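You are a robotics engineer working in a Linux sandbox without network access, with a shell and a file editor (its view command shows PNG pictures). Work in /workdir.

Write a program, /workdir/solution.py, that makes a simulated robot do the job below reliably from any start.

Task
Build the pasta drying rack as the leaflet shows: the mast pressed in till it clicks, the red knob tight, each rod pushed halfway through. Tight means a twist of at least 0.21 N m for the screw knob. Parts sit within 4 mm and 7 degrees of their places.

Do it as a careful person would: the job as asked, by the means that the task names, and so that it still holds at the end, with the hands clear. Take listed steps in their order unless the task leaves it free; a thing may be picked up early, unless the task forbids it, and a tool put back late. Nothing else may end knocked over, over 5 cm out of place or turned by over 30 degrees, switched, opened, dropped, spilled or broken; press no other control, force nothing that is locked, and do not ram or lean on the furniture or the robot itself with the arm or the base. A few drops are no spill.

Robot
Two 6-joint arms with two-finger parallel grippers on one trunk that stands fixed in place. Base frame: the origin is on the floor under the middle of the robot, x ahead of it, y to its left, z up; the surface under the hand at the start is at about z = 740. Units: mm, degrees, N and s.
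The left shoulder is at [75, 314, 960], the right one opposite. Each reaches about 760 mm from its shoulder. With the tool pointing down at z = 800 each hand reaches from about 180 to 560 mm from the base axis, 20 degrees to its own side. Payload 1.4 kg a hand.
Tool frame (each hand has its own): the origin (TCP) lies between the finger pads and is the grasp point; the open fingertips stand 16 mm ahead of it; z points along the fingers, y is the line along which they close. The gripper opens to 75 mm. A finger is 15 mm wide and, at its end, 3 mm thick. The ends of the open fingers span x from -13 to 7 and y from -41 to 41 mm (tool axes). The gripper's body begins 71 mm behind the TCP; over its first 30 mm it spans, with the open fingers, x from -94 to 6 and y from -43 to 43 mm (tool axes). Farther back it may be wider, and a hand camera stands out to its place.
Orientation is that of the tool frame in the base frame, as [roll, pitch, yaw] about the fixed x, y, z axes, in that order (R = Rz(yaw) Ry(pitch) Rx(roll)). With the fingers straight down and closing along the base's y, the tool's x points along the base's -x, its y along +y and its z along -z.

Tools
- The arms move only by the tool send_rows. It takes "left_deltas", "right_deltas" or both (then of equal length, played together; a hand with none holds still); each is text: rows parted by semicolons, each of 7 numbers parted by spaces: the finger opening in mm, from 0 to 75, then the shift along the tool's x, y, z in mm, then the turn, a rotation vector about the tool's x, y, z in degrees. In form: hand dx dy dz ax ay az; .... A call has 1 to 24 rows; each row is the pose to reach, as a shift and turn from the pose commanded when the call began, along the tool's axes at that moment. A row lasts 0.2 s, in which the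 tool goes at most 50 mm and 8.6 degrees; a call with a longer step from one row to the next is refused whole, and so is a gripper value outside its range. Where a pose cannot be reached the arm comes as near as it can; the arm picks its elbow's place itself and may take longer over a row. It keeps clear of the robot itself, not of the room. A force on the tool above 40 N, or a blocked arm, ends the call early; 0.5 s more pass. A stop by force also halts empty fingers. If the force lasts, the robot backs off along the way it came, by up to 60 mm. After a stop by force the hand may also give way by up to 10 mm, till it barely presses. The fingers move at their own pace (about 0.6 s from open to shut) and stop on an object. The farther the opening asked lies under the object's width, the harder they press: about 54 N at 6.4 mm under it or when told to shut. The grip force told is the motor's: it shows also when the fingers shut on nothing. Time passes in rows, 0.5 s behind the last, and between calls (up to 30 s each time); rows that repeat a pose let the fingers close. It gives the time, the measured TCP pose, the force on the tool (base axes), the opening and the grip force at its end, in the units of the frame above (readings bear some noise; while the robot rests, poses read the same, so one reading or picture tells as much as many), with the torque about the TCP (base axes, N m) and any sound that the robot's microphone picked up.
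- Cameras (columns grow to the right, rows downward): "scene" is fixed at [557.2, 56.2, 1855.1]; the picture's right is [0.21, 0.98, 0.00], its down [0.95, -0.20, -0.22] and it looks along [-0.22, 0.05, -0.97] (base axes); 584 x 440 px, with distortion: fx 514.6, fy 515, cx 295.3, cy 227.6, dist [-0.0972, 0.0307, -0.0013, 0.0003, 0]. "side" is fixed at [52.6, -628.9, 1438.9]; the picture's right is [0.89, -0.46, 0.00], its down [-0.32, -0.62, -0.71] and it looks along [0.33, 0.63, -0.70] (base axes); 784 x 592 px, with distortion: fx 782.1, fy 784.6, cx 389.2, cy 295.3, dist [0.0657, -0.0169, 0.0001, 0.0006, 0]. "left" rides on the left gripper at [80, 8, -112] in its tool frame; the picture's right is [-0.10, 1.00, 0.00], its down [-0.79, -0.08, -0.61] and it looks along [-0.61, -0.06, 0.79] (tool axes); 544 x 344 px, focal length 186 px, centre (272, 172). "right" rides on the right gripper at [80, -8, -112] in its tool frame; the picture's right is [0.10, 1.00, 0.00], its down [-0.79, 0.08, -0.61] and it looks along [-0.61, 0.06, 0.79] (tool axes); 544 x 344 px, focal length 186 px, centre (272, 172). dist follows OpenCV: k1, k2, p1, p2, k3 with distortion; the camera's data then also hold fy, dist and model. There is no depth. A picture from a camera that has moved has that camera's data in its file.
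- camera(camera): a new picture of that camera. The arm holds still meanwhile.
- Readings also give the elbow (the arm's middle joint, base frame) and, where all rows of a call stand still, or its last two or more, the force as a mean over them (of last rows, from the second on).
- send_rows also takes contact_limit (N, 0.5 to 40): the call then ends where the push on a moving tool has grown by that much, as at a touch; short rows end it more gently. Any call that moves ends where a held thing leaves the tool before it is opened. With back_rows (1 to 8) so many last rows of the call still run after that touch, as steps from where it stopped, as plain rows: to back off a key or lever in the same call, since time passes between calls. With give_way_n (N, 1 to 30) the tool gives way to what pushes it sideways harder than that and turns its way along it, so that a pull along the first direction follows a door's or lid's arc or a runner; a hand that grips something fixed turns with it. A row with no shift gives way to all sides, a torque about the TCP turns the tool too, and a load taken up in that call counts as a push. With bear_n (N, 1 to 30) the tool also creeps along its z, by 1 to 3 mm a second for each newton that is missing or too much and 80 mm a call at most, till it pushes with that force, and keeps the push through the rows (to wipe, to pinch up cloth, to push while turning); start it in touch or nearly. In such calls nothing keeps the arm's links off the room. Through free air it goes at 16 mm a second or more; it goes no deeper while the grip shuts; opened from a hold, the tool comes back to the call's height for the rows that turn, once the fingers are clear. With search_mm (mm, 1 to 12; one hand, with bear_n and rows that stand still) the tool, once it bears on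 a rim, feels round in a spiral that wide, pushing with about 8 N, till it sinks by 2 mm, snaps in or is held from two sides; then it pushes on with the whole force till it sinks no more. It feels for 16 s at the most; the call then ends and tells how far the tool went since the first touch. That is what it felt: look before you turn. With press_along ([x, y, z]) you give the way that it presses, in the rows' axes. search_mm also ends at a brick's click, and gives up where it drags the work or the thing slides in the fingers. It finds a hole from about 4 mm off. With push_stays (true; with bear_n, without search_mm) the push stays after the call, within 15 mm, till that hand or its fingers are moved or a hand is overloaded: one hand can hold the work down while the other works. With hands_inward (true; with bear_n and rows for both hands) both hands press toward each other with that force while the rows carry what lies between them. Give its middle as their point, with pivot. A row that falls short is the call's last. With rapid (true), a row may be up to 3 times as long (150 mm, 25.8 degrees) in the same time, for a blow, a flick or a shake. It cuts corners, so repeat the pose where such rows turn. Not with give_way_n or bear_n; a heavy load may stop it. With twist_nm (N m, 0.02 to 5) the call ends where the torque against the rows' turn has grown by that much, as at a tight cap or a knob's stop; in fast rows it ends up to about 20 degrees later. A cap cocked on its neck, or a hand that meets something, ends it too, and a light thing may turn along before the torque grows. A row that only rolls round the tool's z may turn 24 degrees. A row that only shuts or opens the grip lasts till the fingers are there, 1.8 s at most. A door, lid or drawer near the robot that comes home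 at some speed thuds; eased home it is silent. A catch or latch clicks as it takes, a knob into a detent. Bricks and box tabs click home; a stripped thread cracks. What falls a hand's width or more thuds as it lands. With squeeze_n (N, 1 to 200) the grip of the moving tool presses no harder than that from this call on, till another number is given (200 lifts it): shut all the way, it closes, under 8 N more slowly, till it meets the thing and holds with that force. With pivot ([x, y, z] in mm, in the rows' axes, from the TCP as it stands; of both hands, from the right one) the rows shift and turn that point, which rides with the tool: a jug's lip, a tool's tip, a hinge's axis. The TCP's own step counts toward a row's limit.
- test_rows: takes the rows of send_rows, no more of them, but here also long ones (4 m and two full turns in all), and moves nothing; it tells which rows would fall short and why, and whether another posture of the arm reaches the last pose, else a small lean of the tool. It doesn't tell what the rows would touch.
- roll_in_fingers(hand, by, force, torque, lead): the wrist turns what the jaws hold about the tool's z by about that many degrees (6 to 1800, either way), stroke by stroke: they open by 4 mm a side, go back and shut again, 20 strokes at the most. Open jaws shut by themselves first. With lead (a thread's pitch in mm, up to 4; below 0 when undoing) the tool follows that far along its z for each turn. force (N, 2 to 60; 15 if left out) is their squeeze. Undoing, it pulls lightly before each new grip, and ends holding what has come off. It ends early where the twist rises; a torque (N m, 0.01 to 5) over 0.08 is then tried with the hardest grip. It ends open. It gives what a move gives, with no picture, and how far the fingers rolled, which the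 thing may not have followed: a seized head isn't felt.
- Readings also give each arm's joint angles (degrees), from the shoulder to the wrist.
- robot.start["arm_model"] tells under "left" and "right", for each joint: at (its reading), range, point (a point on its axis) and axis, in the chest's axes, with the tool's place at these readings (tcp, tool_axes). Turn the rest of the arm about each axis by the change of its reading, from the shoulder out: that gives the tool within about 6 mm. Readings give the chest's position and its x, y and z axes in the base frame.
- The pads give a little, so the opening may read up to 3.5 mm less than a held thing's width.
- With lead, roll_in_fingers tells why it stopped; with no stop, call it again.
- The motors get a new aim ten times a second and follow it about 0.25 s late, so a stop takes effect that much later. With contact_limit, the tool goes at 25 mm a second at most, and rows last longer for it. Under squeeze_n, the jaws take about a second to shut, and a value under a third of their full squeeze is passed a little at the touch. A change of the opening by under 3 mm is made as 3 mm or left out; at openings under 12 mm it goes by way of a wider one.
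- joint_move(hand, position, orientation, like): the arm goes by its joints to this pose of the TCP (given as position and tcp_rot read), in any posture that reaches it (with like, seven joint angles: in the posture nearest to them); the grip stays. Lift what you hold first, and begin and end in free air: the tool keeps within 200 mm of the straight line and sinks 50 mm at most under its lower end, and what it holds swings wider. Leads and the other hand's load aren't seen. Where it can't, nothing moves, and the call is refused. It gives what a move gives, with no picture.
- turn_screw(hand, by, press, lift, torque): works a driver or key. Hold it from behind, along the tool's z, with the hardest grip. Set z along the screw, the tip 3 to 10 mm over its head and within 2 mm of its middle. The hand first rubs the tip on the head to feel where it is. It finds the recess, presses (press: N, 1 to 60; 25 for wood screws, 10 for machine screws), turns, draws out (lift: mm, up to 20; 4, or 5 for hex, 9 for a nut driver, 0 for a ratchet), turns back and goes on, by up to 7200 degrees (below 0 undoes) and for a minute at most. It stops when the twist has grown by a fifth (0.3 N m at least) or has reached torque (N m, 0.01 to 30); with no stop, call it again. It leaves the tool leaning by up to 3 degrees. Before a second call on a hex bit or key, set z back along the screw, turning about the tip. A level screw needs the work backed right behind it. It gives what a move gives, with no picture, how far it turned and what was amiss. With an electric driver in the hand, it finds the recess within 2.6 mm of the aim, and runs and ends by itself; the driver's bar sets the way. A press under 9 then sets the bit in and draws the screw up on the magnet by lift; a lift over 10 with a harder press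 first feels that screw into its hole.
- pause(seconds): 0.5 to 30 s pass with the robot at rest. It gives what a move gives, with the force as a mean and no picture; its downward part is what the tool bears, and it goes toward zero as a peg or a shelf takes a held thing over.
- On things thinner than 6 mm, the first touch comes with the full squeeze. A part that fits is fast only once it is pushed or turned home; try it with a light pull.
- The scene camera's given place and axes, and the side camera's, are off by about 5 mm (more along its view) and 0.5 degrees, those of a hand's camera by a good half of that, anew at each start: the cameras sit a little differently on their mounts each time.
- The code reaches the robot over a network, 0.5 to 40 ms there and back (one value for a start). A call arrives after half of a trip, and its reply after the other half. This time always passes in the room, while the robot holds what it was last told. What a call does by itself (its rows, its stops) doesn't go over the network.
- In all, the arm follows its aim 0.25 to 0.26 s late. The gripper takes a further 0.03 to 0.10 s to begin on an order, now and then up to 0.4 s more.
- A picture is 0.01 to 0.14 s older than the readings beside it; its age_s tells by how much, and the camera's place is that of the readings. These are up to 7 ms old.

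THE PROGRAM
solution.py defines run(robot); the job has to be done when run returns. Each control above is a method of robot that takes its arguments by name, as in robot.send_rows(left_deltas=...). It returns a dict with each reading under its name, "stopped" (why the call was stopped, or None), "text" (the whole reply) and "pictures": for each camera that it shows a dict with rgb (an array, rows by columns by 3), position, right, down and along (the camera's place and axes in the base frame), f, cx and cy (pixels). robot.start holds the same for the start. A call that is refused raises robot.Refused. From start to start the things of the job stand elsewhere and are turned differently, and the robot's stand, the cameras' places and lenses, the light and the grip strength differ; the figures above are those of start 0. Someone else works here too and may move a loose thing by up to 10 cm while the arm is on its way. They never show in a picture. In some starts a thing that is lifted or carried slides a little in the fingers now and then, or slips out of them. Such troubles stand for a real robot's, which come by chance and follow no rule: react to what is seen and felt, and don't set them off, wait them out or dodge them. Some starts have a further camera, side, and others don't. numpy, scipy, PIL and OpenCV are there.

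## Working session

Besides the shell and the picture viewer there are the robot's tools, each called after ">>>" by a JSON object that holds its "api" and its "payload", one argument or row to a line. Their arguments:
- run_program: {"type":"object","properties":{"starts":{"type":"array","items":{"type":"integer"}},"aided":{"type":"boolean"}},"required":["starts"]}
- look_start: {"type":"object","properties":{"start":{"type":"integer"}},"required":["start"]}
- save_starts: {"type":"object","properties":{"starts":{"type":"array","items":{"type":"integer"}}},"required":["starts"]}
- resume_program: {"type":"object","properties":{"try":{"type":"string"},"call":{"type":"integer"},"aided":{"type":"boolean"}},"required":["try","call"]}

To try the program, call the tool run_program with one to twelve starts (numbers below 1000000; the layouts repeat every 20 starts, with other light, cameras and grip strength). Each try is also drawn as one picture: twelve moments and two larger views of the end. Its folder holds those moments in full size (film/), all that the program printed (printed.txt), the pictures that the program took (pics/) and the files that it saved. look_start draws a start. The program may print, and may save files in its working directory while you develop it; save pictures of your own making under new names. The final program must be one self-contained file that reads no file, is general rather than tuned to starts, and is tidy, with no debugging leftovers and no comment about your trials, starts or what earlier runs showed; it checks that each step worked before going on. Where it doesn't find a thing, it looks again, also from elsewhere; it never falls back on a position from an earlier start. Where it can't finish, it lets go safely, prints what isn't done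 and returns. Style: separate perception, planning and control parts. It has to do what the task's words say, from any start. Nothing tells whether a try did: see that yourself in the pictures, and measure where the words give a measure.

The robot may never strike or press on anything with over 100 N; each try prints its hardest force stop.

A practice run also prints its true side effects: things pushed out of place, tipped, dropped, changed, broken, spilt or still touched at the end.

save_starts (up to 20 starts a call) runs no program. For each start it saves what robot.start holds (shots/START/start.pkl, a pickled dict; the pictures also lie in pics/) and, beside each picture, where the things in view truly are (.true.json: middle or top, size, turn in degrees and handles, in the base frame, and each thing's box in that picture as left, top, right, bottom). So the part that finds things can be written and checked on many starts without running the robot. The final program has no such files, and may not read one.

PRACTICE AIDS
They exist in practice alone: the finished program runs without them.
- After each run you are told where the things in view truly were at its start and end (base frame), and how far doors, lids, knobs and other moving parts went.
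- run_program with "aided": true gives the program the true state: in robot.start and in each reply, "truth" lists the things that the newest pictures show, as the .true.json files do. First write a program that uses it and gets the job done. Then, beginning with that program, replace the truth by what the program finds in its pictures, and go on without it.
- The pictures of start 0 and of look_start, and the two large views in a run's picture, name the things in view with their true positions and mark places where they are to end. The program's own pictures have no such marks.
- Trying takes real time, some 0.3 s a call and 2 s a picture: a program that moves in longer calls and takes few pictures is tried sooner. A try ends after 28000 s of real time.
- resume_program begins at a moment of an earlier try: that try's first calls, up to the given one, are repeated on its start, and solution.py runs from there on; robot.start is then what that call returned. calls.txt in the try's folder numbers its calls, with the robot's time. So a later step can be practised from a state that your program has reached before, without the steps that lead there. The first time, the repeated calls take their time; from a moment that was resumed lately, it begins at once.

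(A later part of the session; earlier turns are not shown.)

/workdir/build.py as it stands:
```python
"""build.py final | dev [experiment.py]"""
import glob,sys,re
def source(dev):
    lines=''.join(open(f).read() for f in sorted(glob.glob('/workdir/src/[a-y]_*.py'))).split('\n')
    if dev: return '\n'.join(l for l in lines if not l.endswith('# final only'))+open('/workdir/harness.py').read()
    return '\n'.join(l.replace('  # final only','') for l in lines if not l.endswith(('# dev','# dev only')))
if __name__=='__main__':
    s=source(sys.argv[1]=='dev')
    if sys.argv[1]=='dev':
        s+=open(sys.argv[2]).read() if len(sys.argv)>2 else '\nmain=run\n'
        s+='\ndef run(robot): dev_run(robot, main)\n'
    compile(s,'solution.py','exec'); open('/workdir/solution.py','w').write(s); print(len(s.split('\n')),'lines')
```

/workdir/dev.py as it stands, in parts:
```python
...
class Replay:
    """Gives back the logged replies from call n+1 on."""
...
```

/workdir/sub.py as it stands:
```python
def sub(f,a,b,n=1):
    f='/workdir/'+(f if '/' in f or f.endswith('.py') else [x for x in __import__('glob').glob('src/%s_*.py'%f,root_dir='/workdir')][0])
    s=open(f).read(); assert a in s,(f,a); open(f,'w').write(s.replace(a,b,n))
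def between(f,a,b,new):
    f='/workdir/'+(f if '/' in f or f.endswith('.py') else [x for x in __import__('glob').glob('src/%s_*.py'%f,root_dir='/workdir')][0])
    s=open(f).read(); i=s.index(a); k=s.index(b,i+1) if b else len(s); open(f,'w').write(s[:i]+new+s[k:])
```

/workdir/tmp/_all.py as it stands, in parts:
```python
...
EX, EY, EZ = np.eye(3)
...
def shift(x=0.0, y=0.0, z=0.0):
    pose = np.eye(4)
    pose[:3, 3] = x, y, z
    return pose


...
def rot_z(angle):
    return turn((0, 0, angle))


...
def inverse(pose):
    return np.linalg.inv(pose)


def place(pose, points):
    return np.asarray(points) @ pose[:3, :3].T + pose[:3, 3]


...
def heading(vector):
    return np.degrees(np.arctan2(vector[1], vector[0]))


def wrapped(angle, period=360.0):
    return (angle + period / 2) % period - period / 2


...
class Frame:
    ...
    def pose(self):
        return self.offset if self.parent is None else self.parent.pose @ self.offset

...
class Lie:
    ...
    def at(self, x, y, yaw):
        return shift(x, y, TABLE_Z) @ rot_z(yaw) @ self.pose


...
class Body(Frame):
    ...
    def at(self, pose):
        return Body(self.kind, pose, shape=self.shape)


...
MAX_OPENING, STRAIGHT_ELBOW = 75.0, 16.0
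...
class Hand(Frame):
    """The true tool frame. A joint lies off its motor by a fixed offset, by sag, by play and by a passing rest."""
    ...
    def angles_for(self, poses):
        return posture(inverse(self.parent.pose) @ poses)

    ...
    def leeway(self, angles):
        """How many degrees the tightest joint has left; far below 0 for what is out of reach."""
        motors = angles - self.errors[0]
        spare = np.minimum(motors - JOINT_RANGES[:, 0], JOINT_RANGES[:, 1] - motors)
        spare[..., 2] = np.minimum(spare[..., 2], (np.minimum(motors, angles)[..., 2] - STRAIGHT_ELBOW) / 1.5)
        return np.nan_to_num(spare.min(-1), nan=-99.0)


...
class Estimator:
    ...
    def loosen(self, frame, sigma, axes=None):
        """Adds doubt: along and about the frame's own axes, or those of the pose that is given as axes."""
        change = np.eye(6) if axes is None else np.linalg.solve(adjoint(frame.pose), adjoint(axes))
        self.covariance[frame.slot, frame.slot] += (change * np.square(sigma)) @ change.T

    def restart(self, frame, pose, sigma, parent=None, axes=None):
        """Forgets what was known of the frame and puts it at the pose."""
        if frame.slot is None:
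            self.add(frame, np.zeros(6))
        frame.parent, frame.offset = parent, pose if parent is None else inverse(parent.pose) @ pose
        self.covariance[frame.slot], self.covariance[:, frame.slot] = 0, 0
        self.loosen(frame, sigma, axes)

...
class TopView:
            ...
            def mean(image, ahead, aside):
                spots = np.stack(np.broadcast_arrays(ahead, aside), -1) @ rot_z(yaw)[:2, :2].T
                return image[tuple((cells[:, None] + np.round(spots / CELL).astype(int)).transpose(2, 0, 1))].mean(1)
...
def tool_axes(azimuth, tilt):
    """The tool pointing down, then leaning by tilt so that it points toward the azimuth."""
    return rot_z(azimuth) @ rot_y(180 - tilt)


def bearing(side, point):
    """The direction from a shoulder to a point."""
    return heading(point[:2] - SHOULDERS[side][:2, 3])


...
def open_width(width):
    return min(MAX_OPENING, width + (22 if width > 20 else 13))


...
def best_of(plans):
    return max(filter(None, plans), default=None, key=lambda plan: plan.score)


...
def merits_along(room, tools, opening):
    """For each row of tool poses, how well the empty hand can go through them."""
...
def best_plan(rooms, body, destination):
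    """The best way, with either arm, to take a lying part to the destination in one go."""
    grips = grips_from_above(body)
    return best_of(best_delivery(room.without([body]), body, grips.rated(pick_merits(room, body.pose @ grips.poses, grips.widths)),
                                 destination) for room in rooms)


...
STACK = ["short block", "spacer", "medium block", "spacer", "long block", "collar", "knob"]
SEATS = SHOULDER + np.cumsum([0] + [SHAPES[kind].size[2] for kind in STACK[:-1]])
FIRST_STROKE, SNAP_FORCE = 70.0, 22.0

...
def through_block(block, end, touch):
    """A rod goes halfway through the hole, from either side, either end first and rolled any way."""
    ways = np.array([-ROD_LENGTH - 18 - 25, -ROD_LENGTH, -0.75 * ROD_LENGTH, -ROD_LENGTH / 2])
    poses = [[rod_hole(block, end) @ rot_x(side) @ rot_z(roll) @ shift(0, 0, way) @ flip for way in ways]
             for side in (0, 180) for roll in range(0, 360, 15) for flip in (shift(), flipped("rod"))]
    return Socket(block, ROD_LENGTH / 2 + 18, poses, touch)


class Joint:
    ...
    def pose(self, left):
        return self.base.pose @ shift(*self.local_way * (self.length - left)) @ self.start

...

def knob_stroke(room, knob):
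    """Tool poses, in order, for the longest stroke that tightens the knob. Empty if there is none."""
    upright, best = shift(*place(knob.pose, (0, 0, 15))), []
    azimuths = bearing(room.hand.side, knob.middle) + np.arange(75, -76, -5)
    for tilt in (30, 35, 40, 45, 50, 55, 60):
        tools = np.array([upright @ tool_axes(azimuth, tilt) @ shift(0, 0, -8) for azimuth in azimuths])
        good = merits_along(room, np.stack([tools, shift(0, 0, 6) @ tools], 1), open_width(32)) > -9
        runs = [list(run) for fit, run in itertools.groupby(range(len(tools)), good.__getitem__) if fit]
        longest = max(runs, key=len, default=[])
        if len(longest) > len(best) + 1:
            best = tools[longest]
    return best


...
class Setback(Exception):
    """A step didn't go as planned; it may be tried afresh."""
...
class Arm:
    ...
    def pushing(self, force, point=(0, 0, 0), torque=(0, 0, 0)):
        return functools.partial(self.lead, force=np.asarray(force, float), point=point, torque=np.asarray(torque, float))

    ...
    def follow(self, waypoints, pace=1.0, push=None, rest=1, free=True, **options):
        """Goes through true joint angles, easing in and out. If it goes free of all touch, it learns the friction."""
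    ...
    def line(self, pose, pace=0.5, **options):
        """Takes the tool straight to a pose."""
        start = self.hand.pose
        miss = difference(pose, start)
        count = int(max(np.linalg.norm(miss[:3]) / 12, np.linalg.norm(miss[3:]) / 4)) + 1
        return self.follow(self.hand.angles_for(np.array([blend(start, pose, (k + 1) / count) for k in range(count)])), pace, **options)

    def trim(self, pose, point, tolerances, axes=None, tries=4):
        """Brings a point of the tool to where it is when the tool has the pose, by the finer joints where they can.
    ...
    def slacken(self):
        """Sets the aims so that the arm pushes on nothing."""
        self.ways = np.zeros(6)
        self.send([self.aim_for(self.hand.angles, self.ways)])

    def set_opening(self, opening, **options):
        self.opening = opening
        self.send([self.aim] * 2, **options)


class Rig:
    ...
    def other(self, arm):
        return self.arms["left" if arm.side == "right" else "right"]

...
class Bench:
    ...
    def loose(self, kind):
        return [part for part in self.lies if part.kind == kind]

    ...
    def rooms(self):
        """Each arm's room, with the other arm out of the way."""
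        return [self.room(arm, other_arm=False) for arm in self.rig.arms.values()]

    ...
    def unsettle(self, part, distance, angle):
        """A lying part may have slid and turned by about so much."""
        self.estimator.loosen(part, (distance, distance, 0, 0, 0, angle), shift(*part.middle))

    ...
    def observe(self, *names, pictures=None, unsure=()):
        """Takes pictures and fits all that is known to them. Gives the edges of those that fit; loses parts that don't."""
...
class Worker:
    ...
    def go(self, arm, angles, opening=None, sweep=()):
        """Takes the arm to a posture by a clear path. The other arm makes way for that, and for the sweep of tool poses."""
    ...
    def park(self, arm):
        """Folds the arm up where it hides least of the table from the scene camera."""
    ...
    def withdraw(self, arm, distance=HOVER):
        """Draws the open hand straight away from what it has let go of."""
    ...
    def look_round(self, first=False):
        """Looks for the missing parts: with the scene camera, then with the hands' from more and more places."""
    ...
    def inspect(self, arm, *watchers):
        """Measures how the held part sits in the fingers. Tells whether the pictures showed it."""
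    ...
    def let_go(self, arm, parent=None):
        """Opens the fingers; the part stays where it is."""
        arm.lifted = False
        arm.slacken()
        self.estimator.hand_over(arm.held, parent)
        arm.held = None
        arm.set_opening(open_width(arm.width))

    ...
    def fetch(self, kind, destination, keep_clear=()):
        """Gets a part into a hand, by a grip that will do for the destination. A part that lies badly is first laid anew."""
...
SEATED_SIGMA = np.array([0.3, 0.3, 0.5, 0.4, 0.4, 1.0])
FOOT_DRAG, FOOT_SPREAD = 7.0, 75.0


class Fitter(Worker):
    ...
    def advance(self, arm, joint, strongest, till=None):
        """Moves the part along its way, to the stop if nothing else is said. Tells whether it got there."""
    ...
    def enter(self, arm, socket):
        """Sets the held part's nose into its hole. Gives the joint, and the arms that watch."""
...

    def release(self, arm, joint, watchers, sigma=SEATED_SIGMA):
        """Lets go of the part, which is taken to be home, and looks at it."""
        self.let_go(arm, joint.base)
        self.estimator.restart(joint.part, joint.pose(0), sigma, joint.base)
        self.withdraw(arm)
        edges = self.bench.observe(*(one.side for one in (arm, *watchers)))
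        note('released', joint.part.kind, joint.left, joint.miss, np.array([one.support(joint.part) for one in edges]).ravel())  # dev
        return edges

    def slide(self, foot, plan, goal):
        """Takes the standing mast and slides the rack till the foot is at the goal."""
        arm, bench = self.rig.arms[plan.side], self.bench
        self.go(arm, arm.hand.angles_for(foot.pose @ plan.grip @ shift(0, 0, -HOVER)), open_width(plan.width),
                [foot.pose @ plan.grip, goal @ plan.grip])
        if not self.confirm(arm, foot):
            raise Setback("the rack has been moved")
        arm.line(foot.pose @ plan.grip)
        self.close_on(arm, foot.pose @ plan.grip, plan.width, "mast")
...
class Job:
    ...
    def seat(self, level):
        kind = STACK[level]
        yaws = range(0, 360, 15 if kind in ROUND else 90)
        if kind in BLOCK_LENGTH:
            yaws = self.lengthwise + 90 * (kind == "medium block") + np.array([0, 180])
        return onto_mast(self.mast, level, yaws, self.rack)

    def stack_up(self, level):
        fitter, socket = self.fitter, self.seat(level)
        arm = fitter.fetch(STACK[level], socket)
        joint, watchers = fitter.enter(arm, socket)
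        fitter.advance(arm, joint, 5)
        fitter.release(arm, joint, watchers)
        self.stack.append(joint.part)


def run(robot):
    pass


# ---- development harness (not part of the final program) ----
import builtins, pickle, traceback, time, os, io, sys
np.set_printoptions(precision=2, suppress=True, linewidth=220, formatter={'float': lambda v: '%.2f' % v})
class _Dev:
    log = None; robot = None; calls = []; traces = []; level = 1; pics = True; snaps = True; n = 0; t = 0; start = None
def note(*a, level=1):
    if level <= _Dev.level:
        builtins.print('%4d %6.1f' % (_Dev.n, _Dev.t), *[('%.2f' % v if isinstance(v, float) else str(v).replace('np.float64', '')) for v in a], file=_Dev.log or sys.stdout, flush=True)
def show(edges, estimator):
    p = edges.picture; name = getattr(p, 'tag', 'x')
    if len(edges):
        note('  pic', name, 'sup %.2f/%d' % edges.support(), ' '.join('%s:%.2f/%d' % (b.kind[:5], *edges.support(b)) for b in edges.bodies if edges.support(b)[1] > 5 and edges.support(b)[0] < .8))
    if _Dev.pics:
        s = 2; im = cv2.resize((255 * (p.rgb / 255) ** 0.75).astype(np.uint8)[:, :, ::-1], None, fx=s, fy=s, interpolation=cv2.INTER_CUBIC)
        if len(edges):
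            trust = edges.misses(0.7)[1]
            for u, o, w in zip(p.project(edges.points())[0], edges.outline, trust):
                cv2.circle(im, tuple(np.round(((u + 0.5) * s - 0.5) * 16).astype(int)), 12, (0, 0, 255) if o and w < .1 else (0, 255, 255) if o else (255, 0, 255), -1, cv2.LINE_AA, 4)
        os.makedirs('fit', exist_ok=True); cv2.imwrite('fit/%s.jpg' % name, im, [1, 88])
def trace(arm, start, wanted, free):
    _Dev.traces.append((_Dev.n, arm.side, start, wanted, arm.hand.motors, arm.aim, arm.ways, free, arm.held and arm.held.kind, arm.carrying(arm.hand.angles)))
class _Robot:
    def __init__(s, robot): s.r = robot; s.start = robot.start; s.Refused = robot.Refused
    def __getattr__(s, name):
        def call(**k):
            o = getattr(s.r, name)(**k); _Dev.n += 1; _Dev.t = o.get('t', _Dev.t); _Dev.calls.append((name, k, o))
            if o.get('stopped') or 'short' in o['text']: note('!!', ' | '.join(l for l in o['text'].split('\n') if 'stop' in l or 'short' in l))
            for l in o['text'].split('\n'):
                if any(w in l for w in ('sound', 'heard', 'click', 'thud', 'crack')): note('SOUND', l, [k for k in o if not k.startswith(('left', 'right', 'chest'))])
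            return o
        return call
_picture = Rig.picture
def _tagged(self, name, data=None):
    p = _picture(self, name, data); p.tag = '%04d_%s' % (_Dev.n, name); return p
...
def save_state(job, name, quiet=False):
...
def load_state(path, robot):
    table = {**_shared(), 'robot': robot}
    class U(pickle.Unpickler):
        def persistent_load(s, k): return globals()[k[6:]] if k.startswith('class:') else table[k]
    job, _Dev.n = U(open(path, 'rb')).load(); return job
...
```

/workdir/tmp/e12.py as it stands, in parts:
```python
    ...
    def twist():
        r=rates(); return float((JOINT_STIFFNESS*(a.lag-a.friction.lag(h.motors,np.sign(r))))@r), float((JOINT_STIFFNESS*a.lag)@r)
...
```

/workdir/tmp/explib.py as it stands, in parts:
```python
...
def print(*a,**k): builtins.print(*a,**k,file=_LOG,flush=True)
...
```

```bash
cd /workdir
python3 - <<'E'
from sub import *
between('g','def knob_stroke(',None,'''class Stroke(collections.namedtuple("Stroke", "score side azimuths tilt")):
    """How a leaning hand goes round the knob's axis: the azimuths in the order that tightens it."""

    def tools(self, knob, azimuths=None):
        axis = shift(*place(knob.pose, (0, 0, KNOB_GRIP)))
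        return np.array([axis @ tool_axes(azimuth, self.tilt) @ shift(0, 0, -8)
                         for azimuth in (self.azimuths if azimuths is None else azimuths)])


def best_stroke(rooms, knob):
    """The stroke that screws the knob down in the least time."""
    strokes = []
    for room, tilt in itertools.product(rooms, range(24, 61, 4)):
        whole = Stroke(0, room.hand.side, bearing(room.hand.side, knob.middle) + np.arange(64, -65, -4), tilt)
        tools = whole.tools(knob)
        merits = merits_along(room, np.stack([shift(0, 0, -7) @ tools, shift(0, 0, 2) @ tools], 1), open_width(32))
        steps = np.abs(np.diff(np.nan_to_num(room.hand.angles_for(tools)), axis=0)).max(1)
        times = np.r_[0, np.cumsum(np.maximum(steps / 9, 0.57))] * 0.4
        for first, last in itertools.combinations(range(len(tools)), 2):
            if last - first >= 10 and merits[first:last + 1].min() > -12:
                score = 4 * (last - first) / (times[last] - times[first] + 4) + merits[first:last + 1].mean() / 10 - tilt / 40
                strokes.append(whole._replace(score=score, azimuths=whole.azimuths[first:last + 1]))
    return best_of(strokes)
''')
sub('g','FIRST_STROKE, SNAP_FORCE = 70.0, 22.0','FIRST_STROKE, KNOB_GRIP, SNAP_FORCE = 60.0, 19.0, 22.0')
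sub('k','''FOOT_DRAG, FOOT_SPREAD = 7.0, 75.0
''','''FOOT_DRAG, FOOT_SPREAD = 7.0, 75.0
PITCH, LEAST_TWIST, AIMED_TWIST, IDLE_TWIST = 1.25, 0.21, 0.42, 0.05
''')
sub('k','''    def slide(self,''','''    def start_thread(self, arm, joint, watchers):
        """Lets the held knob down to where its thread begins, gives it a first turn and lets go."""
        self.advance(arm, joint, 3)
        axis, tool = joint.pose(joint.left), joint.tool(joint.left)
        tools = np.array([axis @ rot_z(angle) @ inverse(axis) @ tool for angle in np.linspace(0, -FIRST_STROKE, 9)[1:]])
        angles = arm.hand.angles_for(tools)
        arm.follow(angles[np.minimum.accumulate(arm.hand.leeway(angles)) > 1], 0.6, arm.pushing(-2 * EZ, joint.tip), free=False)
        self.inspect(arm, *watchers)
        self.release(arm, joint, watchers, (0.3, 0.3, 1, 0.5, 0.5, 0), joint.left)

    def grip_knob(self, arm, knob, tool):
        arm.trim(tool, (0, 0, 8), (2, 2, 1.5, 3, 3, 3), tries=2)
        arm.set_opening(0)
        if not 27 < arm.hand.opening < 35:
            arm.set_opening(MAX_OPENING)
            raise Setback("the fingers missed the knob")

    def turn_back(self, arm, knob, stroke, azimuth):
        """Opens the fingers and takes them round the knob to the azimuth."""
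        arm.slacken()
        arm.opening = open_width(32)
        now = stroke.azimuths[0] + wrapped(heading(arm.hand.pose[:3, 2]) - stroke.azimuths[0])
        arm.follow(arm.hand.angles_for(stroke.tools(knob, np.linspace(now, azimuth, 14)[1:])), 1.1)

    def run_down(self, arm, knob, stroke):
        """One brisk stroke. Tells whether it went through without much of a twist."""
        self.turn_back(arm, knob, stroke, stroke.azimuths[0])
        tools, before = stroke.tools(knob), heading(arm.hand.pose[:3, 2])
        self.grip_knob(arm, knob, tools[0])
        try:
            arm.follow(arm.hand.angles_for(tools[1:]), 1.1, free=False, twist_nm=0.3)
            return True
        except Stopped:
            return False
        finally:
            knob.offset = shift(0, 0, PITCH * wrapped(heading(arm.hand.pose[:3, 2]) - before) / 360) @ knob.offset
            self.estimator.loosen(knob, (0, 0, 0.25, 0, 0, 0))

    def draw_tight(self, arm, knob, stroke):
        """One slow stroke, where the arm feels the twist best, up to the twist aimed at. Gives the twist that was reached."""
        middle = np.clip(bearing(arm.side, knob.middle), stroke.azimuths[-1] + 20, stroke.azimuths[0] - 20)
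        azimuths = np.arange(min(middle + 28, stroke.azimuths[0]), max(middle - 29, stroke.azimuths[-1]), -4.0)
        self.turn_back(arm, knob, stroke, azimuths[0])
        tools, twists = stroke.tools(knob, azimuths), [0.0]
        self.grip_knob(arm, knob, tools[0])
        for tool in tools[1:]:
            arm.follow([arm.hand.angles_for(tool)], 0.4, free=False, rest=2)
            twists.append(self.rig.readings[arm.side + "_torque"][2] - IDLE_TWIST)
            if np.mean(twists[-2:]) > AIMED_TWIST:
                break
        note('  twists', np.array(twists))  # dev
        return np.mean(twists[-2:])

    def slide(self,''')
sub('k','''    def release(self, arm, joint, watchers, sigma=SEATED_SIGMA):
        """Lets go of the part, which is taken to be home, and looks at it."""
        self.let_go(arm, joint.base)
        self.estimator.restart(joint.part, joint.pose(0), sigma, joint.base)''','''    def release(self, arm, joint, watchers, sigma=SEATED_SIGMA, left=0.0):
        """Lets go of the part, which is taken to have so much of its way left, and looks at it."""
        self.let_go(arm, joint.base)
        self.estimator.restart(joint.part, joint.pose(left), sigma, joint.base)''')
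sub('l','''        self.stack.append(joint.part)
''','''        self.stack.append(joint.part)

    def set_knob(self):
        fitter, socket = self.fitter, self.seat(len(STACK) - 1)
        arm = fitter.fetch("knob", socket)
        joint, watchers = fitter.enter(arm, socket)
        fitter.start_thread(arm, joint, watchers)
        self.stack.append(joint.part)

    @property
    def knob_gap(self):
        return self.stack[-1].offset[2, 3] - SEATS[-1]

    def tighten_knob(self):
        fitter, bench, knob = self.fitter, self.bench, self.stack[-1]
        stroke = best_stroke(bench.rooms(), knob)
        if not stroke:
            raise Setback("the knob is out of reach")
        note('stroke', stroke.side, stroke.score, stroke.tilt, stroke.azimuths[[0, -1]])  # dev
        arm, tools = fitter.rig.arms[stroke.side], stroke.tools(knob)
        fitter.park(fitter.rig.other(arm))
        middle = len(tools) // 2
        fitter.go(arm, arm.hand.angles_for(tools[middle] @ shift(0, 0, -30)), open_width(32))
        bench.observe(arm.side)
        arm.line(stroke.tools(knob)[middle])
        free, twists = True, []
        for count in range(70):
            if self.knob_gap > 0.45 and (free or self.knob_gap > 1.2):
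                free = fitter.run_down(arm, knob, stroke)
            else:
                twists.append(fitter.draw_tight(arm, knob, stroke))
                if twists[-1] > AIMED_TWIST or sum(twist > 1.4 * LEAST_TWIST for twist in twists) > 1:
                    break
            if count % 3 == 2 or not free:
                arm.slacken()
                arm.set_opening(open_width(32))
                bench.unsettle(self.foot, 1, 1.5)
                bench.observe(arm.side)
                note('  gap', free, self.knob_gap)  # dev
        arm.slacken()
        arm.set_opening(open_width(32))
        fitter.withdraw(arm)
        bench.unsettle(self.foot, 2, 3)
        for part in self.stack:
            fitter.estimator.loosen(part, (0.2, 0.2, 0.2, 0, 0, 1.5))
        bench.observe(arm.side, "scene")

    def thread_rod(self, block, end):
        fitter, socket = self.fitter, through_block(block, end, self.rack)
        arm = fitter.fetch("rod", socket)
        joint, watchers = fitter.enter(arm, socket)
        fitter.advance(arm, joint, 4.5)
        fitter.inspect(arm, *watchers)
        note('  rod at', joint.left, joint.miss)  # dev
        fitter.release(arm, joint, watchers, (0.4, 0.4, 1.5, 0.8, 0.8, 0), joint.left)
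''')
E
cat > tmp/e13.py <<'E'
Hand.barred=[]
def main(robot):
    j,a,joint,tools,left0=load_state('/workdir/runs/016_start0/state_stroke20.pkl',robot); f=j.fitter; b=j.bench; j.stack.append(joint.part)
    f.withdraw(a)
    j.tighten_knob(); save_state(j,'tight')
    b.astray and f.look_round()
    for k,(block,end) in enumerate(itertools.product(j.stack[0:5:2],(1,-1))):
        j.thread_rod(block,end); save_state(j,'rod%d'%k)
    for a in f.arms: f.park(a)
E
python3 build.py dev tmp/e13.py; cat > tmp/t1.py <<'E'
from dev import *
import time
Hand.barred=[]
j,a,joint,tools,left0=load_state('/workdir/runs/016_start0/state_stroke20.pkl',Replay('016_start0')); f=j.fitter; b=j.bench; j.stack.append(joint.part)
t=time.time(); print(best_stroke(b.rooms(),joint.part),time.time()-t); print([p.kind for p in b.astray])
for block,end in itertools.product(j.stack[0:5:2],(1,-1)):
    t=time.time(); s=through_block(block,end,j.rack); print(block.kind,end,[(lambda p:p and (round(p.score,1),p.side,round(p.grip[2,3]),p.reached))(best_plan(b.rooms(),r,s)) for r in b.loose('rod')],time.time()-t)
E
./py tmp/t1.py
```

```text
2745 lines
Stroke(score=np.float64(9.39763475706947), side='left', azimuths=array([15.86, 11.86, 7.86, 3.86, -0.14, -4.14, -8.14, -12.14, -16.14, -20.14, -24.14, -28.14, -32.14, -36.14, -40.14, -44.14, -48.14, -52.14, -56.14, -60.14, -64.14, -68.14, -72.14, -76.14, -80.14, -84.14, -88.14,
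       -92.14, -96.14, -100.14, -104.14]), tilt=44) 0.331195592880249
['rod']
short block 1 [(np.float64(-6.9), 'right', 183, np.int64(4)), (np.float64(-7.0), 'right', 183, np.int64(4)), (np.float64(-6.8), 'right', 183, np.int64(4)), (np.float64(-7.5), 'right', 231, np.int64(4)), (np.float64(-7.5), 'right', 231, np.int64(4))] 1.0399997234344482
short block -1 [(np.float64(-17.0), 'right', 233, np.int64(4)), (np.float64(-13.9), 'left', 27, np.int64(4)), (np.float64(-16.9), 'right', 233, np.int64(4)), (np.float64(-16.9), 'right', 233, np.int64(4)), (np.float64(-16.9), 'right', 233, np.int64(4))] 1.857083797454834
medium block 1 [(np.float64(-22.1), 'right', 173, np.int64(4)), (np.float64(-22.2), 'right', 173, np.int64(4)), (np.float64(-22.1), 'right', 173, np.int64(4)), (np.float64(-25.5), 'right', 173, np.int64(4)), (np.float64(-25.4), 'right', 173, np.int64(4))] 1.7486257553100586
medium block -1 [(np.float64(-6.3), 'right', 183, np.int64(4)), (np.float64(-6.5), 'right', 183, np.int64(4)), (np.float64(-6.3), 'right', 183, np.int64(4)), (np.float64(-8.4), 'right', 183, np.int64(4)), (np.float64(-8.4), 'right', 183, np.int64(4))] 1.173478126525879
long block 1 [(np.float64(-9.3), 'right', 174, np.int64(4)), (np.float64(-9.4), 'right', 174, np.int64(4)), (np.float64(-9.3), 'right', 174, np.int64(4)), (np.float64(-12.3), 'right', 185, np.int64(4)), (np.float64(-12.1), 'right', 185, np.int64(4))] 1.439180850982666
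long block -1 [(np.float64(-6.2), 'right', 183, np.int64(4)), (np.float64(-6.4), 'right', 183, np.int64(4)), (np.float64(-6.2), 'right', 183, np.int64(4)), (np.float64(-7.1), 'right', 232, np.int64(4)), (np.float64(-7.1), 'right', 232, np.int64(4))] 0.9178085327148438
```

>>> {"api": "resume_program", "payload": {
  "try": "016_start0",
  "call": 474
}}

```text
start 0: the program ran to its end; ended at 1059 s after 149 calls; force stops 0; side effects: none; picture: runs/018_start0/film.png
truly, at the start (base frame, mm): marble foot middle [339.0, 57.0, 755.0], turned -92.0 degrees; short cross block middle [257.0, 535.0, 752.0], turned -126.0 degrees; drying rod middle [365.0, -129.0, 757.0], turned -85.0 degrees; drying rod middle [368.0, -164.0, 757.0], turned -85.0 degrees; square spacer middle [593.0, 291.0, 753.0], turned -112.0 degrees; medium cross block middle [478.0, 370.0, 752.0], turned -177.0 degrees; drying rod middle [372.0, -200.0, 757.0], turned -85.0 degrees; drying rod middle [375.0, -236.0, 757.0], turned -85.0 degrees; square spacer middle [336.0, 441.0, 753.0], turned 122.0 degrees; long cross block middle [297.0, 297.0, 752.0], turned -51.0 degrees; drying rod middle [378.0, -272.0, 757.0], turned -85.0 degrees; drying rod middle [382.0, -308.0, 757.0], turned -85.0 degrees; round collar middle [601.0, 411.0, 744.0], turned 123.0 degrees; rack mast middle [364.0, 180.0, 754.0], turned -83.0 degrees; screw knob middle [505.0, -12.0, 753.0], turned 36.0 degrees; rod rest middle [373.0, -218.0, 749.0], turned -85.0 degrees
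truly, at the end (base frame, mm): marble foot middle [343.0, 33.0, 755.0], turned -95.0 degrees; short cross block middle [343.0, 33.0, 932.0], turned 85.0 degrees; drying rod middle [346.0, 61.0, 931.0], turned 84.0 degrees; drying rod middle [368.0, -163.0, 757.0], turned -85.0 degrees; square spacer middle [343.0, 33.0, 957.0], turned 84.0 degrees; medium cross block middle [343.0, 33.0, 982.0], turned 174.0 degrees; drying rod middle [372.0, -200.0, 757.0], turned -85.0 degrees; drying rod middle [338.0, 5.0, 931.0], turned -95.0 degrees; square spacer middle [343.0, 33.0, 1007.0], turned 83.0 degrees; long cross block middle [343.0, 33.0, 1032.0], turned -98.0 degrees; drying rod middle [378.0, -271.0, 757.0], turned -85.0 degrees; drying rod middle [381.0, -307.0, 757.0], turned -85.0 degrees; round collar middle [343.0, 32.0, 1048.0], turned 76.0 degrees; rack mast middle [343.0, 33.0, 910.0], turned 175.0 degrees; screw knob middle [343.0, 33.0, 1066.0], turned -15.0 degrees; rod rest middle [373.0, -217.0, 749.0], turned -85.0 degrees
CRASH olution.py", line 2259, in take
    self.close_on(arm, tool, plan.width, part.kind)
    ~~~~~~~~~~~~~^^^^^^^^^^^^^^^^^^^^^^^^^^^^^^^^^^
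  File "solution.py", line 2241, in close_on
    raise Setback(f"the fingers didn't get round the {name}")
<run_path>.Setback: the fingers didn't get round the rod
```

```bash
cd /workdir; grep -v " pic \|STATE\|trials" runs/018_start0/log.txt | cut -c1-170 | head -90
```

```text
 475  852.0 stroke left 9.40 44 [15.86 -104.14]
 486  873.3   twists [0.00 0.35 0.35 0.42 0.44]
 493  881.2 found rod [367.69 -135.23 757.00] True
 493  881.2 take rod right -7.23 [-6.90 -0.00 232.27] [0.48 0.04 -0.87]
 500  891.6 at grip [-1.34 0.06 0.71 -0.15 0.26 0.19]
 501  893.5 grip width 9.20 10.00
 503  895.3 in hand [-1.09 0.78 -2.12 0.08 0.49 0.17] [1.00 39.00]
 503  895.3 approach rod right -0.16 stop 0.00 [441.21 -17.02 935.81] [0.56 0.71 -0.44]
 504  899.2 doubts [0.87 1.61 3.74]
 507  905.1 in hand [0.91 -0.69 2.40 -0.12 -0.57 -0.16] [1.00 39.00 1.00 98.00]
 507  905.1   align True 25.71 [2.79 0.88 0.00 -0.60 -0.83 0.16]
 513  909.9 in hand [0.15 -0.20 0.12 -0.02 0.03 -0.04] [1.00 39.00 0.99 94.00]
 513  909.9   align True 4.51 [0.40 -0.31 0.00 0.29 0.62 0.76]
 514  912.3   push 0.0 N left 144.23 [0.05 -0.60 0.00 0.29 0.23 0.11] [0.38 -2.16 1.01 -1.09 0.91 -0.54]
 515  913.8   push 0.0 N left 137.18 [0.29 -1.06 0.00 0.06 0.08 0.00] [0.36 -1.96 0.85 -0.97 0.76 -0.23]
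 516  916.0   push 0.0 N left 111.75 [-0.22 0.15 0.00 0.17 -0.07 -0.03] [0.38 -1.64 0.71 -1.08 0.60 0.56]
 517  918.1   push 0.0 N left 86.21 [0.31 0.19 0.00 0.50 0.02 -0.05] [0.37 -1.73 0.75 -1.16 0.57 0.49]
 518  920.0   push 0.0 N left 60.36 [0.65 0.17 0.00 0.56 -0.04 0.05] [0.37 -1.62 0.51 -0.85 0.53 0.32]
 519  922.0   push 0.0 N left 35.12 [0.38 -0.24 0.00 0.31 0.18 0.22] [0.41 -1.83 0.79 -0.72 0.88 0.40]
 520  923.9   push 0.0 N left 9.53 [0.94 0.69 0.00 0.50 -0.05 0.08] [0.32 -1.52 0.63 -0.85 0.49 0.28]
 521  925.4   push 0.0 N left -1.42 [1.47 0.77 -0.00 0.35 -0.18 0.05] [0.29 -1.49 0.74 -0.82 0.36 0.34]
 523  925.4 in hand [-1.40 0.61 -1.06 0.05 0.42 0.13] [0.96 27.00 1.00 38.00]
 523  925.4   rod at -1.09 [-0.85 0.67 -0.00 0.41 0.47 -0.11]
 528  930.3 released rod -1.48 [-0.38 -0.48 -0.00 0.04 0.19 0.00] [1.00 44.00 0.98 49.00]
 528  930.3 take rod left -14.52 [-7.15 0.00 26.97] [-0.26 -0.02 -0.97]
 538  952.5 at grip [0.62 0.72 0.21 0.14 0.20 0.23]
 539  953.6 grip width 8.70 10.00
 541  955.3 in hand [-0.63 -0.05 -1.73 0.05 -0.27 0.23] [1.00 34.00]
 541  955.3 approach rod left -3.04 stop 0.00 [449.37 50.10 933.65] [0.17 -0.95 -0.25]
 543  965.5 doubts [1.10 2.42 6.27]
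 546  971.1 in hand [0.46 -0.04 -0.60 -0.01 0.57 -0.08] [1.00 34.00 1.00 99.00]
 546  971.1   align True 23.21 [-3.98 3.14 -0.00 0.45 -0.99 -0.15]
 553  977.0 in hand [-0.39 -0.01 0.43 0.00 0.06 -0.01] [1.00 34.00 1.00 100.00]
 553  977.0   align True 2.91 [0.40 -3.10 -0.00 -0.98 -1.03 -0.26]
 559  980.9 in hand [-0.12 -0.03 0.13 0.01 0.03 0.00] [1.00 34.00 0.99 101.00]
 559  980.9   align True 3.19 [-0.87 0.04 -0.00 -1.10 -1.00 -1.18]
 565  984.8 in hand [0.11 0.04 -0.23 -0.02 -0.08 -0.03] [1.00 34.00 1.00 100.00]
 565  984.8   align True 6.20 [-0.86 1.69 -0.00 0.28 -0.51 -1.86]
 570  991.2   push 0.0 N left 148.53 [1.00 -8.16 -0.00 1.40 1.12 -0.65] [-0.21 -2.13 1.81 -1.85 1.97 -2.32]
 571  992.8   push 1.5 N left 147.21 [3.00 -7.38 -0.00 2.32 1.17 -0.45] [-1.15 -1.94 2.16 -0.01 3.03 -1.86]
 572  994.3   push 3.0 N left 143.85 [3.14 -6.60 -0.00 1.42 1.01 -0.45] [-1.36 -1.86 1.77 2.53 4.25 -1.58]
 573  995.8   push 3.0 N left 142.91 [2.97 -6.17 -0.00 1.22 0.99 -0.48] [-1.38 -2.10 2.20 2.28 4.34 -1.59]
 575  995.8 in hand [0.11 0.04 0.08 -0.00 -0.17 -0.02] [1.00 34.00 1.00 94.00]
 575  995.8   stuck at -5.20 [3.96 -6.27 -0.00 1.17 1.15 -0.49]
 579  999.5 in hand [-0.41 -0.09 0.31 -0.00 0.61 -0.06] [1.00 34.00 1.00 100.00]
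 579  999.5   align True 4.31 [-4.05 -1.41 -0.00 0.55 -0.38 -0.06]
 585 1003.4 in hand [0.10 0.07 0.18 -0.02 0.02 -0.00] [1.00 34.00 1.00 100.00]
 585 1003.4   align True 6.10 [-0.45 0.41 -0.00 0.99 -0.07 -1.27]
 586 1006.3   push 0.0 N left 149.11 [-0.27 -8.51 -0.00 0.66 0.75 -0.48] [-0.24 -2.06 1.44 -1.55 1.47 -2.01]
 587 1007.8   push 0.0 N left 147.58 [4.00 -7.82 -0.00 1.87 1.31 -0.59] [-0.99 -1.90 1.91 -0.53 2.01 -1.62]
 588 1009.4   push 1.5 N left 147.13 [5.06 -8.11 -0.00 1.67 1.61 -0.82] [-1.23 -1.93 2.16 1.41 3.54 -1.60]
 589 1010.9   push 3.0 N left 146.45 [5.20 -7.67 -0.00 1.39 1.53 -0.88] [-1.42 -2.00 2.47 1.91 4.82 -1.62]
 591 1010.9 in hand [0.06 0.06 0.19 -0.00 0.58 -0.01] [1.00 34.00 0.99 96.00]
 591 1010.9   stuck at -1.66 [2.85 -7.87 -0.00 1.35 0.91 -0.92]
 595 1014.2 in hand [-0.29 -0.12 0.15 0.02 0.31 0.05] [1.00 35.00 1.00 100.00]
 595 1014.2   align True 4.18 [-1.95 -2.19 -0.00 0.71 -0.23 -0.34]
 598 1015.8 in hand [0.06 0.08 0.21 -0.03 -0.01 -0.04] [1.00 35.00 1.00 100.00]
 598 1015.8   align True 3.04 [-0.12 0.55 -0.00 -0.63 -0.22 -0.89]
 599 1018.6   push 0.0 N left 146.44 [1.30 -1.32 -0.00 -0.05 0.63 -0.24] [-0.69 -1.94 1.89 -1.81 1.55 -0.91]
 600 1020.1   push 0.0 N left 140.07 [1.67 -1.46 -0.00 -0.36 0.25 -0.29] [-0.84 -2.00 1.72 -2.14 1.44 -0.23]
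 601 1022.5   push 0.0 N left 114.90 [0.10 -0.07 -0.00 -0.97 -0.18 -0.20] [-0.85 -1.98 1.64 -2.70 1.11 -1.13]
 602 1024.8   push 0.0 N left 89.92 [-0.15 0.25 -0.00 -0.78 0.21 -0.12] [-0.96 -1.55 1.00 -1.88 0.00 -0.79]
 603 1026.9   push 0.0 N left 65.68 [-0.18 0.80 -0.00 -0.94 0.19 -0.13] [-0.93 -1.65 1.22 -2.05 -0.06 -0.73]
 604 1029.1   push 0.0 N left 42.53 [0.01 1.15 -0.00 -0.98 0.38 -0.18] [-0.98 -1.61 1.32 -2.06 -0.11 -0.67]
 605 1031.0   push 0.0 N left 19.56 [-0.15 1.13 -0.00 -0.72 0.24 -0.23] [-0.88 -1.53 1.51 -2.28 0.73 -0.92]
 606 1032.9   push 0.0 N left 0.49 [-0.64 -0.84 -0.00 0.04 0.19 -0.11] [-0.89 -1.41 1.40 -1.73 0.58 -1.15]
 608 1032.9 in hand [-1.09 0.02 0.63 0.00 -0.87 -0.10] [0.93 30.00 1.00 71.00]
 608 1032.9   rod at 1.24 [2.27 -0.07 -0.00 -0.25 1.04 -0.02]
 613 1037.5 released rod 1.33 [0.68 -1.03 -0.00 0.15 0.20 0.00] [0.98 47.00 1.00 78.00]
 613 1037.5 take rod left -23.63 [-7.21 -0.00 26.97] [-0.26 -0.02 -0.97]
 622 1057.5 at grip [-0.32 2.27 -4.62 -0.22 0.83 0.40]
 623 1059.2 Traceback (most recent call last):
  File "solution.py", line 2730, in dev_run
    try: main(_Robot(robot))
         ~~~~^^^^^^^^^^^^^^^
  File "solution.py", line 2741, in main
    j.thread_rod(block,end); save_state(j,'rod%d'%k)
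    ~~~~~~~~~~~~^^^^^^^^^^^
  File "solution.py", line 2657, in thread_rod
    arm = fitter.fetch("rod", socket)
  File "solution.py", line 2344, in fetch
    return self.take(part, plan)
           ~~~~~~~~~^^^^^^^^^^^^
  File "solution.py", line 2259, in take
    self.close_on(arm, tool, plan.width, part.kind)
    ~~~~~~~~~~~~~^^^^^^^^^^^^^^^^^^^^^^^^^^^^^^^^^^
  File "solution.py", line 2241, in close_on
    raise Setback(f"the fingers didn't get round the {name}")
<run_path>.Setback: the fingers didn't get round the rod
```

```bash
cd /workdir && cat tmp/tr.py; python3 tmp/tr.py 018_start0 528 572 | cut -c1-230; python3 tmp/tr.py 018_start0 613 623 | cut -c1-230
```

```text
import sys,pickle,numpy as np
np.set_printoptions(precision=2,suppress=True,linewidth=220,formatter={'float':lambda v:'%5.2f'%v})
lo,hi=(int(sys.argv[2]),int(sys.argv[3])) if len(sys.argv)>2 else (0,1e9)
for n,side,m0,m1,m,aim,ways,free,held,c in pickle.load(open(f'/workdir/runs/{sys.argv[1]}/traces.pkl','rb')):
    if lo<=n<=hi: print(n,side[0],'H' if held else '-','F' if free else '-','mv',m1-m0,'err',m-m1,'lag',aim-m-c)
529 r - F mv [-35.68 -59.93 -4.72 73.71 28.21 -59.33] err [ 0.24 -0.52  0.69 -0.89  0.22  0.17] lag [-0.71 -0.36 -1.49  1.73  0.46 -0.76]
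532 l - F mv [-46.88 11.93  8.14 -13.07 -14.35 204.02] err [-0.22  0.43  0.53  0.07  0.36  0.35] lag [-0.36  1.31 -1.98  1.04  0.82  0.15]
534 l - F mv [ 0.40  0.97  1.57 -3.72 -0.47 -0.12] err [ 0.62  0.03  1.29 -0.83 -0.86  0.03] lag [-0.16  1.28 -0.69  0.25  0.20 -0.62]
535 l - F mv [-0.69  1.72  0.38 -2.48  0.89 -0.03] err [ 0.33  0.32  0.00  0.24 -0.72 -0.05] lag [-0.75  0.97  0.03 -0.25  1.55 -0.59]
536 l - F mv [-0.36 -0.00 -0.00 -0.54  0.74  0.00] err [ 0.31  0.01  0.34 -0.62 -0.33  0.00] lag [-0.93  0.77 -0.50  0.48  1.59 -0.51]
537 l - F mv [-0.43 -0.00 -0.50  0.89 -0.00  0.00] err [ 0.24 -0.01  0.40 -0.27  0.05 -0.00] lag [-1.00  0.53 -1.71  1.27  1.13 -0.42]
538 l - F mv [ 0.00 -0.00 -0.38  0.25  0.57  0.00] err [ 0.03 -0.04  0.02  0.11 -0.16 -0.00] lag [-0.76  0.39 -1.59  1.07  1.56 -0.35]
540 l H F mv [ 0.07 -3.40 -4.04  7.45 -0.01  0.07] err [ 0.19  0.59  0.02  0.03 -0.03  0.12] lag [-0.49 -1.86 -1.60  1.10  1.21  0.01]
543 l H F mv [56.20 10.88 -14.57 -54.82 50.39 -161.00] err [-0.06 -0.06 -0.80  1.53  0.16  0.92] lag [ 0.05  1.29  0.96 -1.66  1.28 -1.59]
544 r - F mv [43.65 92.94 -77.47 10.20 -39.02 -52.16] err [ 0.11 -0.89  1.20  0.24  0.25 -0.15] lag [ 0.28  2.16 -2.55  1.07 -1.07 -0.58]
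547 l H F mv [-0.02 -7.46 16.23 -10.31 -0.79 -1.90] err [ 0.07  0.95 -0.78  0.66 -0.10  0.29] lag [-0.37 -2.34  1.70 -1.98 -0.49 -1.48]
548 l H F mv [-0.36 -0.00 -0.66  0.56  0.65  0.00] err [ 0.13 -0.19  0.54  0.43 -0.23 -0.09] lag [-0.66 -1.29 -1.26  0.22  1.34 -1.00]
549 l H F mv [-0.32 -0.00 -0.00 -0.52 -0.00  0.00] err [ 0.24  0.04 -1.40  1.20  0.19  0.11] lag [-0.88 -1.18  0.61 -2.92  0.81 -1.00]
550 l H F mv [-0.34  0.00  1.03 -1.29 -0.00  0.00] err [ 0.07  0.10 -0.74  0.50 -0.00  0.48] lag [-0.83 -1.00  2.08 -2.57  0.81 -1.23]
551 l H F mv [ 0.00  0.00  0.40  0.56 -0.35  0.00] err [-0.03  0.07  0.79 -0.27  0.13  0.09] lag [-0.61 -0.81  0.93  0.52 -0.64 -0.75]
554 l H F mv [ 0.00 -0.00 -0.95  0.61 -0.00  0.00] err [ 0.05 -0.18 -1.02  1.10 -0.07  0.34] lag [-0.59 -0.43 -0.12 -0.68 -0.25 -0.93]
555 l H F mv [-0.15  0.00  1.00 -0.88  0.00  0.00] err [ 0.08  0.12 -0.19  0.59 -0.04  0.50] lag [-0.85 -0.64  1.61 -2.82 -0.10 -1.03]
556 l H F mv [ 0.00  0.00  0.00  0.61 -0.37  0.00] err [-0.01 -0.02  0.27  0.55 -0.10  0.41] lag [-0.65 -0.45  0.91 -0.48 -0.50 -0.91]
557 l H F mv [ 0.00 -0.00 -0.67 -0.00 -0.00  0.00] err [ 0.03 -0.13  0.26  0.52 -0.04  0.29] lag [-0.59 -0.29 -0.95 -1.05 -0.24 -0.75]
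560 l H F mv [ 0.00 -0.00 -0.22 -0.00 -0.28  0.00] err [ 0.01 -0.00 -0.19  0.00 -0.06  0.39] lag [-0.49 -0.39 -0.64 -0.77 -0.48 -0.84]
561 l H F mv [ 0.00  0.00  0.00  0.66 -0.15  0.00] err [ 0.03  0.02 -0.15 -0.64 -0.06  0.02] lag [-0.45 -0.39 -0.26  0.47 -0.46 -0.45]
562 l H F mv [ 0.00  0.00  0.00  0.71  0.00  0.00] err [ 0.06 -0.03 -0.05  0.47 -0.01  0.47] lag [-0.46 -0.33 -0.13 -0.34 -0.23 -0.90]
563 l H F mv [-0.19 -0.00 -0.28 -0.00 -0.00  0.00] err [ 0.04 -0.06 -1.01  0.60 -0.01  0.42] lag [-0.83 -0.28  0.26 -1.02 -0.05 -0.83]
566 l H F mv [ 0.00  0.00  0.92  0.00 -0.22  0.00] err [ 0.03  0.21  1.13  0.02  0.12  0.20] lag [-0.69 -0.54  0.39 -0.67 -0.63 -0.60]
567 l H F mv [-0.13 -0.00 -1.59  0.36 -0.00  0.00] err [ 0.10 -0.20 -0.43  0.44 -0.07  0.40] lag [-0.90 -0.11 -0.03 -0.45 -0.24 -0.79]
568 l H F mv [ 0.00  0.00  0.39  0.00 -0.31  0.00] err [-0.01  0.08 -0.52  0.37  0.01  0.63] lag [-0.69 -0.39  1.59 -0.94 -0.59 -1.01]
569 l H F mv [-0.19  0.00  0.00  0.54  0.00  0.00] err [ 0.09 -0.01  0.40  0.17 -0.25  0.28] lag [-0.94 -0.28  0.71 -0.41 -0.07 -0.65]
570 l H - mv [ 0.37 -3.70  9.42 -11.53  1.59 -5.35] err [ 0.39  0.29 -0.49 -0.52 -0.74  1.03] lag [-0.21 -2.09  1.83 -1.87  1.89 -2.22]
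571 l H - mv [-0.63 -0.96  2.01  0.57  1.93 -1.04] err [ 0.33  0.18 -0.93 -2.11 -1.87  0.66] lag [-1.15 -1.90  2.18 -0.03  2.95 -1.75]
572 l H - mv [-0.57 -0.50  1.80  2.54  3.15 -0.67] err [ 0.55  0.11 -0.55 -2.61 -3.10  0.39] lag [-1.36 -1.82  1.79  2.51  4.18 -1.48]
614 r - F mv [-43.68 -92.04 76.66 -9.56 38.65 52.39] err [ 0.34 -0.17  0.04  0.06  0.45  0.48] lag [-0.87 -0.26  0.58 -0.84  0.11  0.12]
616 l - F mv [-62.76 45.74 -90.07 96.91 -52.42 153.40] err [-0.09  0.86  0.58  0.19 -1.13  0.32] lag [-0.52  0.43  0.38 -0.13  0.45  0.25]
618 l - F mv [-0.07 -0.90  4.43 -5.00  1.22 -0.21] err [ 0.08  0.72 -0.07 -0.25 -0.62  0.02] lag [-0.59 -2.16  0.52 -0.58  1.43 -0.70]
619 l - F mv [-0.11  0.16  3.15 -3.72  0.64 -0.14] err [ 0.09 -0.32  2.60 -1.96 -0.05  0.01] lag [-0.65  1.05 -2.09  1.34  1.37 -0.71]
620 l - F mv [ 0.00 -0.00 -1.47  1.12  0.29  0.00] err [ 0.09 -0.04  1.55 -1.12 -0.24 -0.00] lag [-0.54  0.56 -2.41  1.30  1.58 -0.54]
621 l - F mv [ 0.00 -0.00 -1.48  1.05  0.48  0.00] err [ 0.06 -0.01  1.47 -0.95 -0.23  0.03] lag [-0.41  0.23 -2.91  1.60  1.65 -0.46]
622 l - F mv [ 0.00 -0.00 -1.43  0.91  0.40  0.00] err [ 0.10 -0.05  1.17 -0.80  0.21 -0.03] lag [-0.37  0.06 -2.94  1.76  1.29 -0.32]
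623 l - - mv [ 0.07 -1.63 -7.00  8.65 -0.01  0.07] err [ 0.33 -0.98  0.62 -1.21  0.04  0.11] lag [-0.10 -0.94 -2.65  2.42  1.09  0.06]
```

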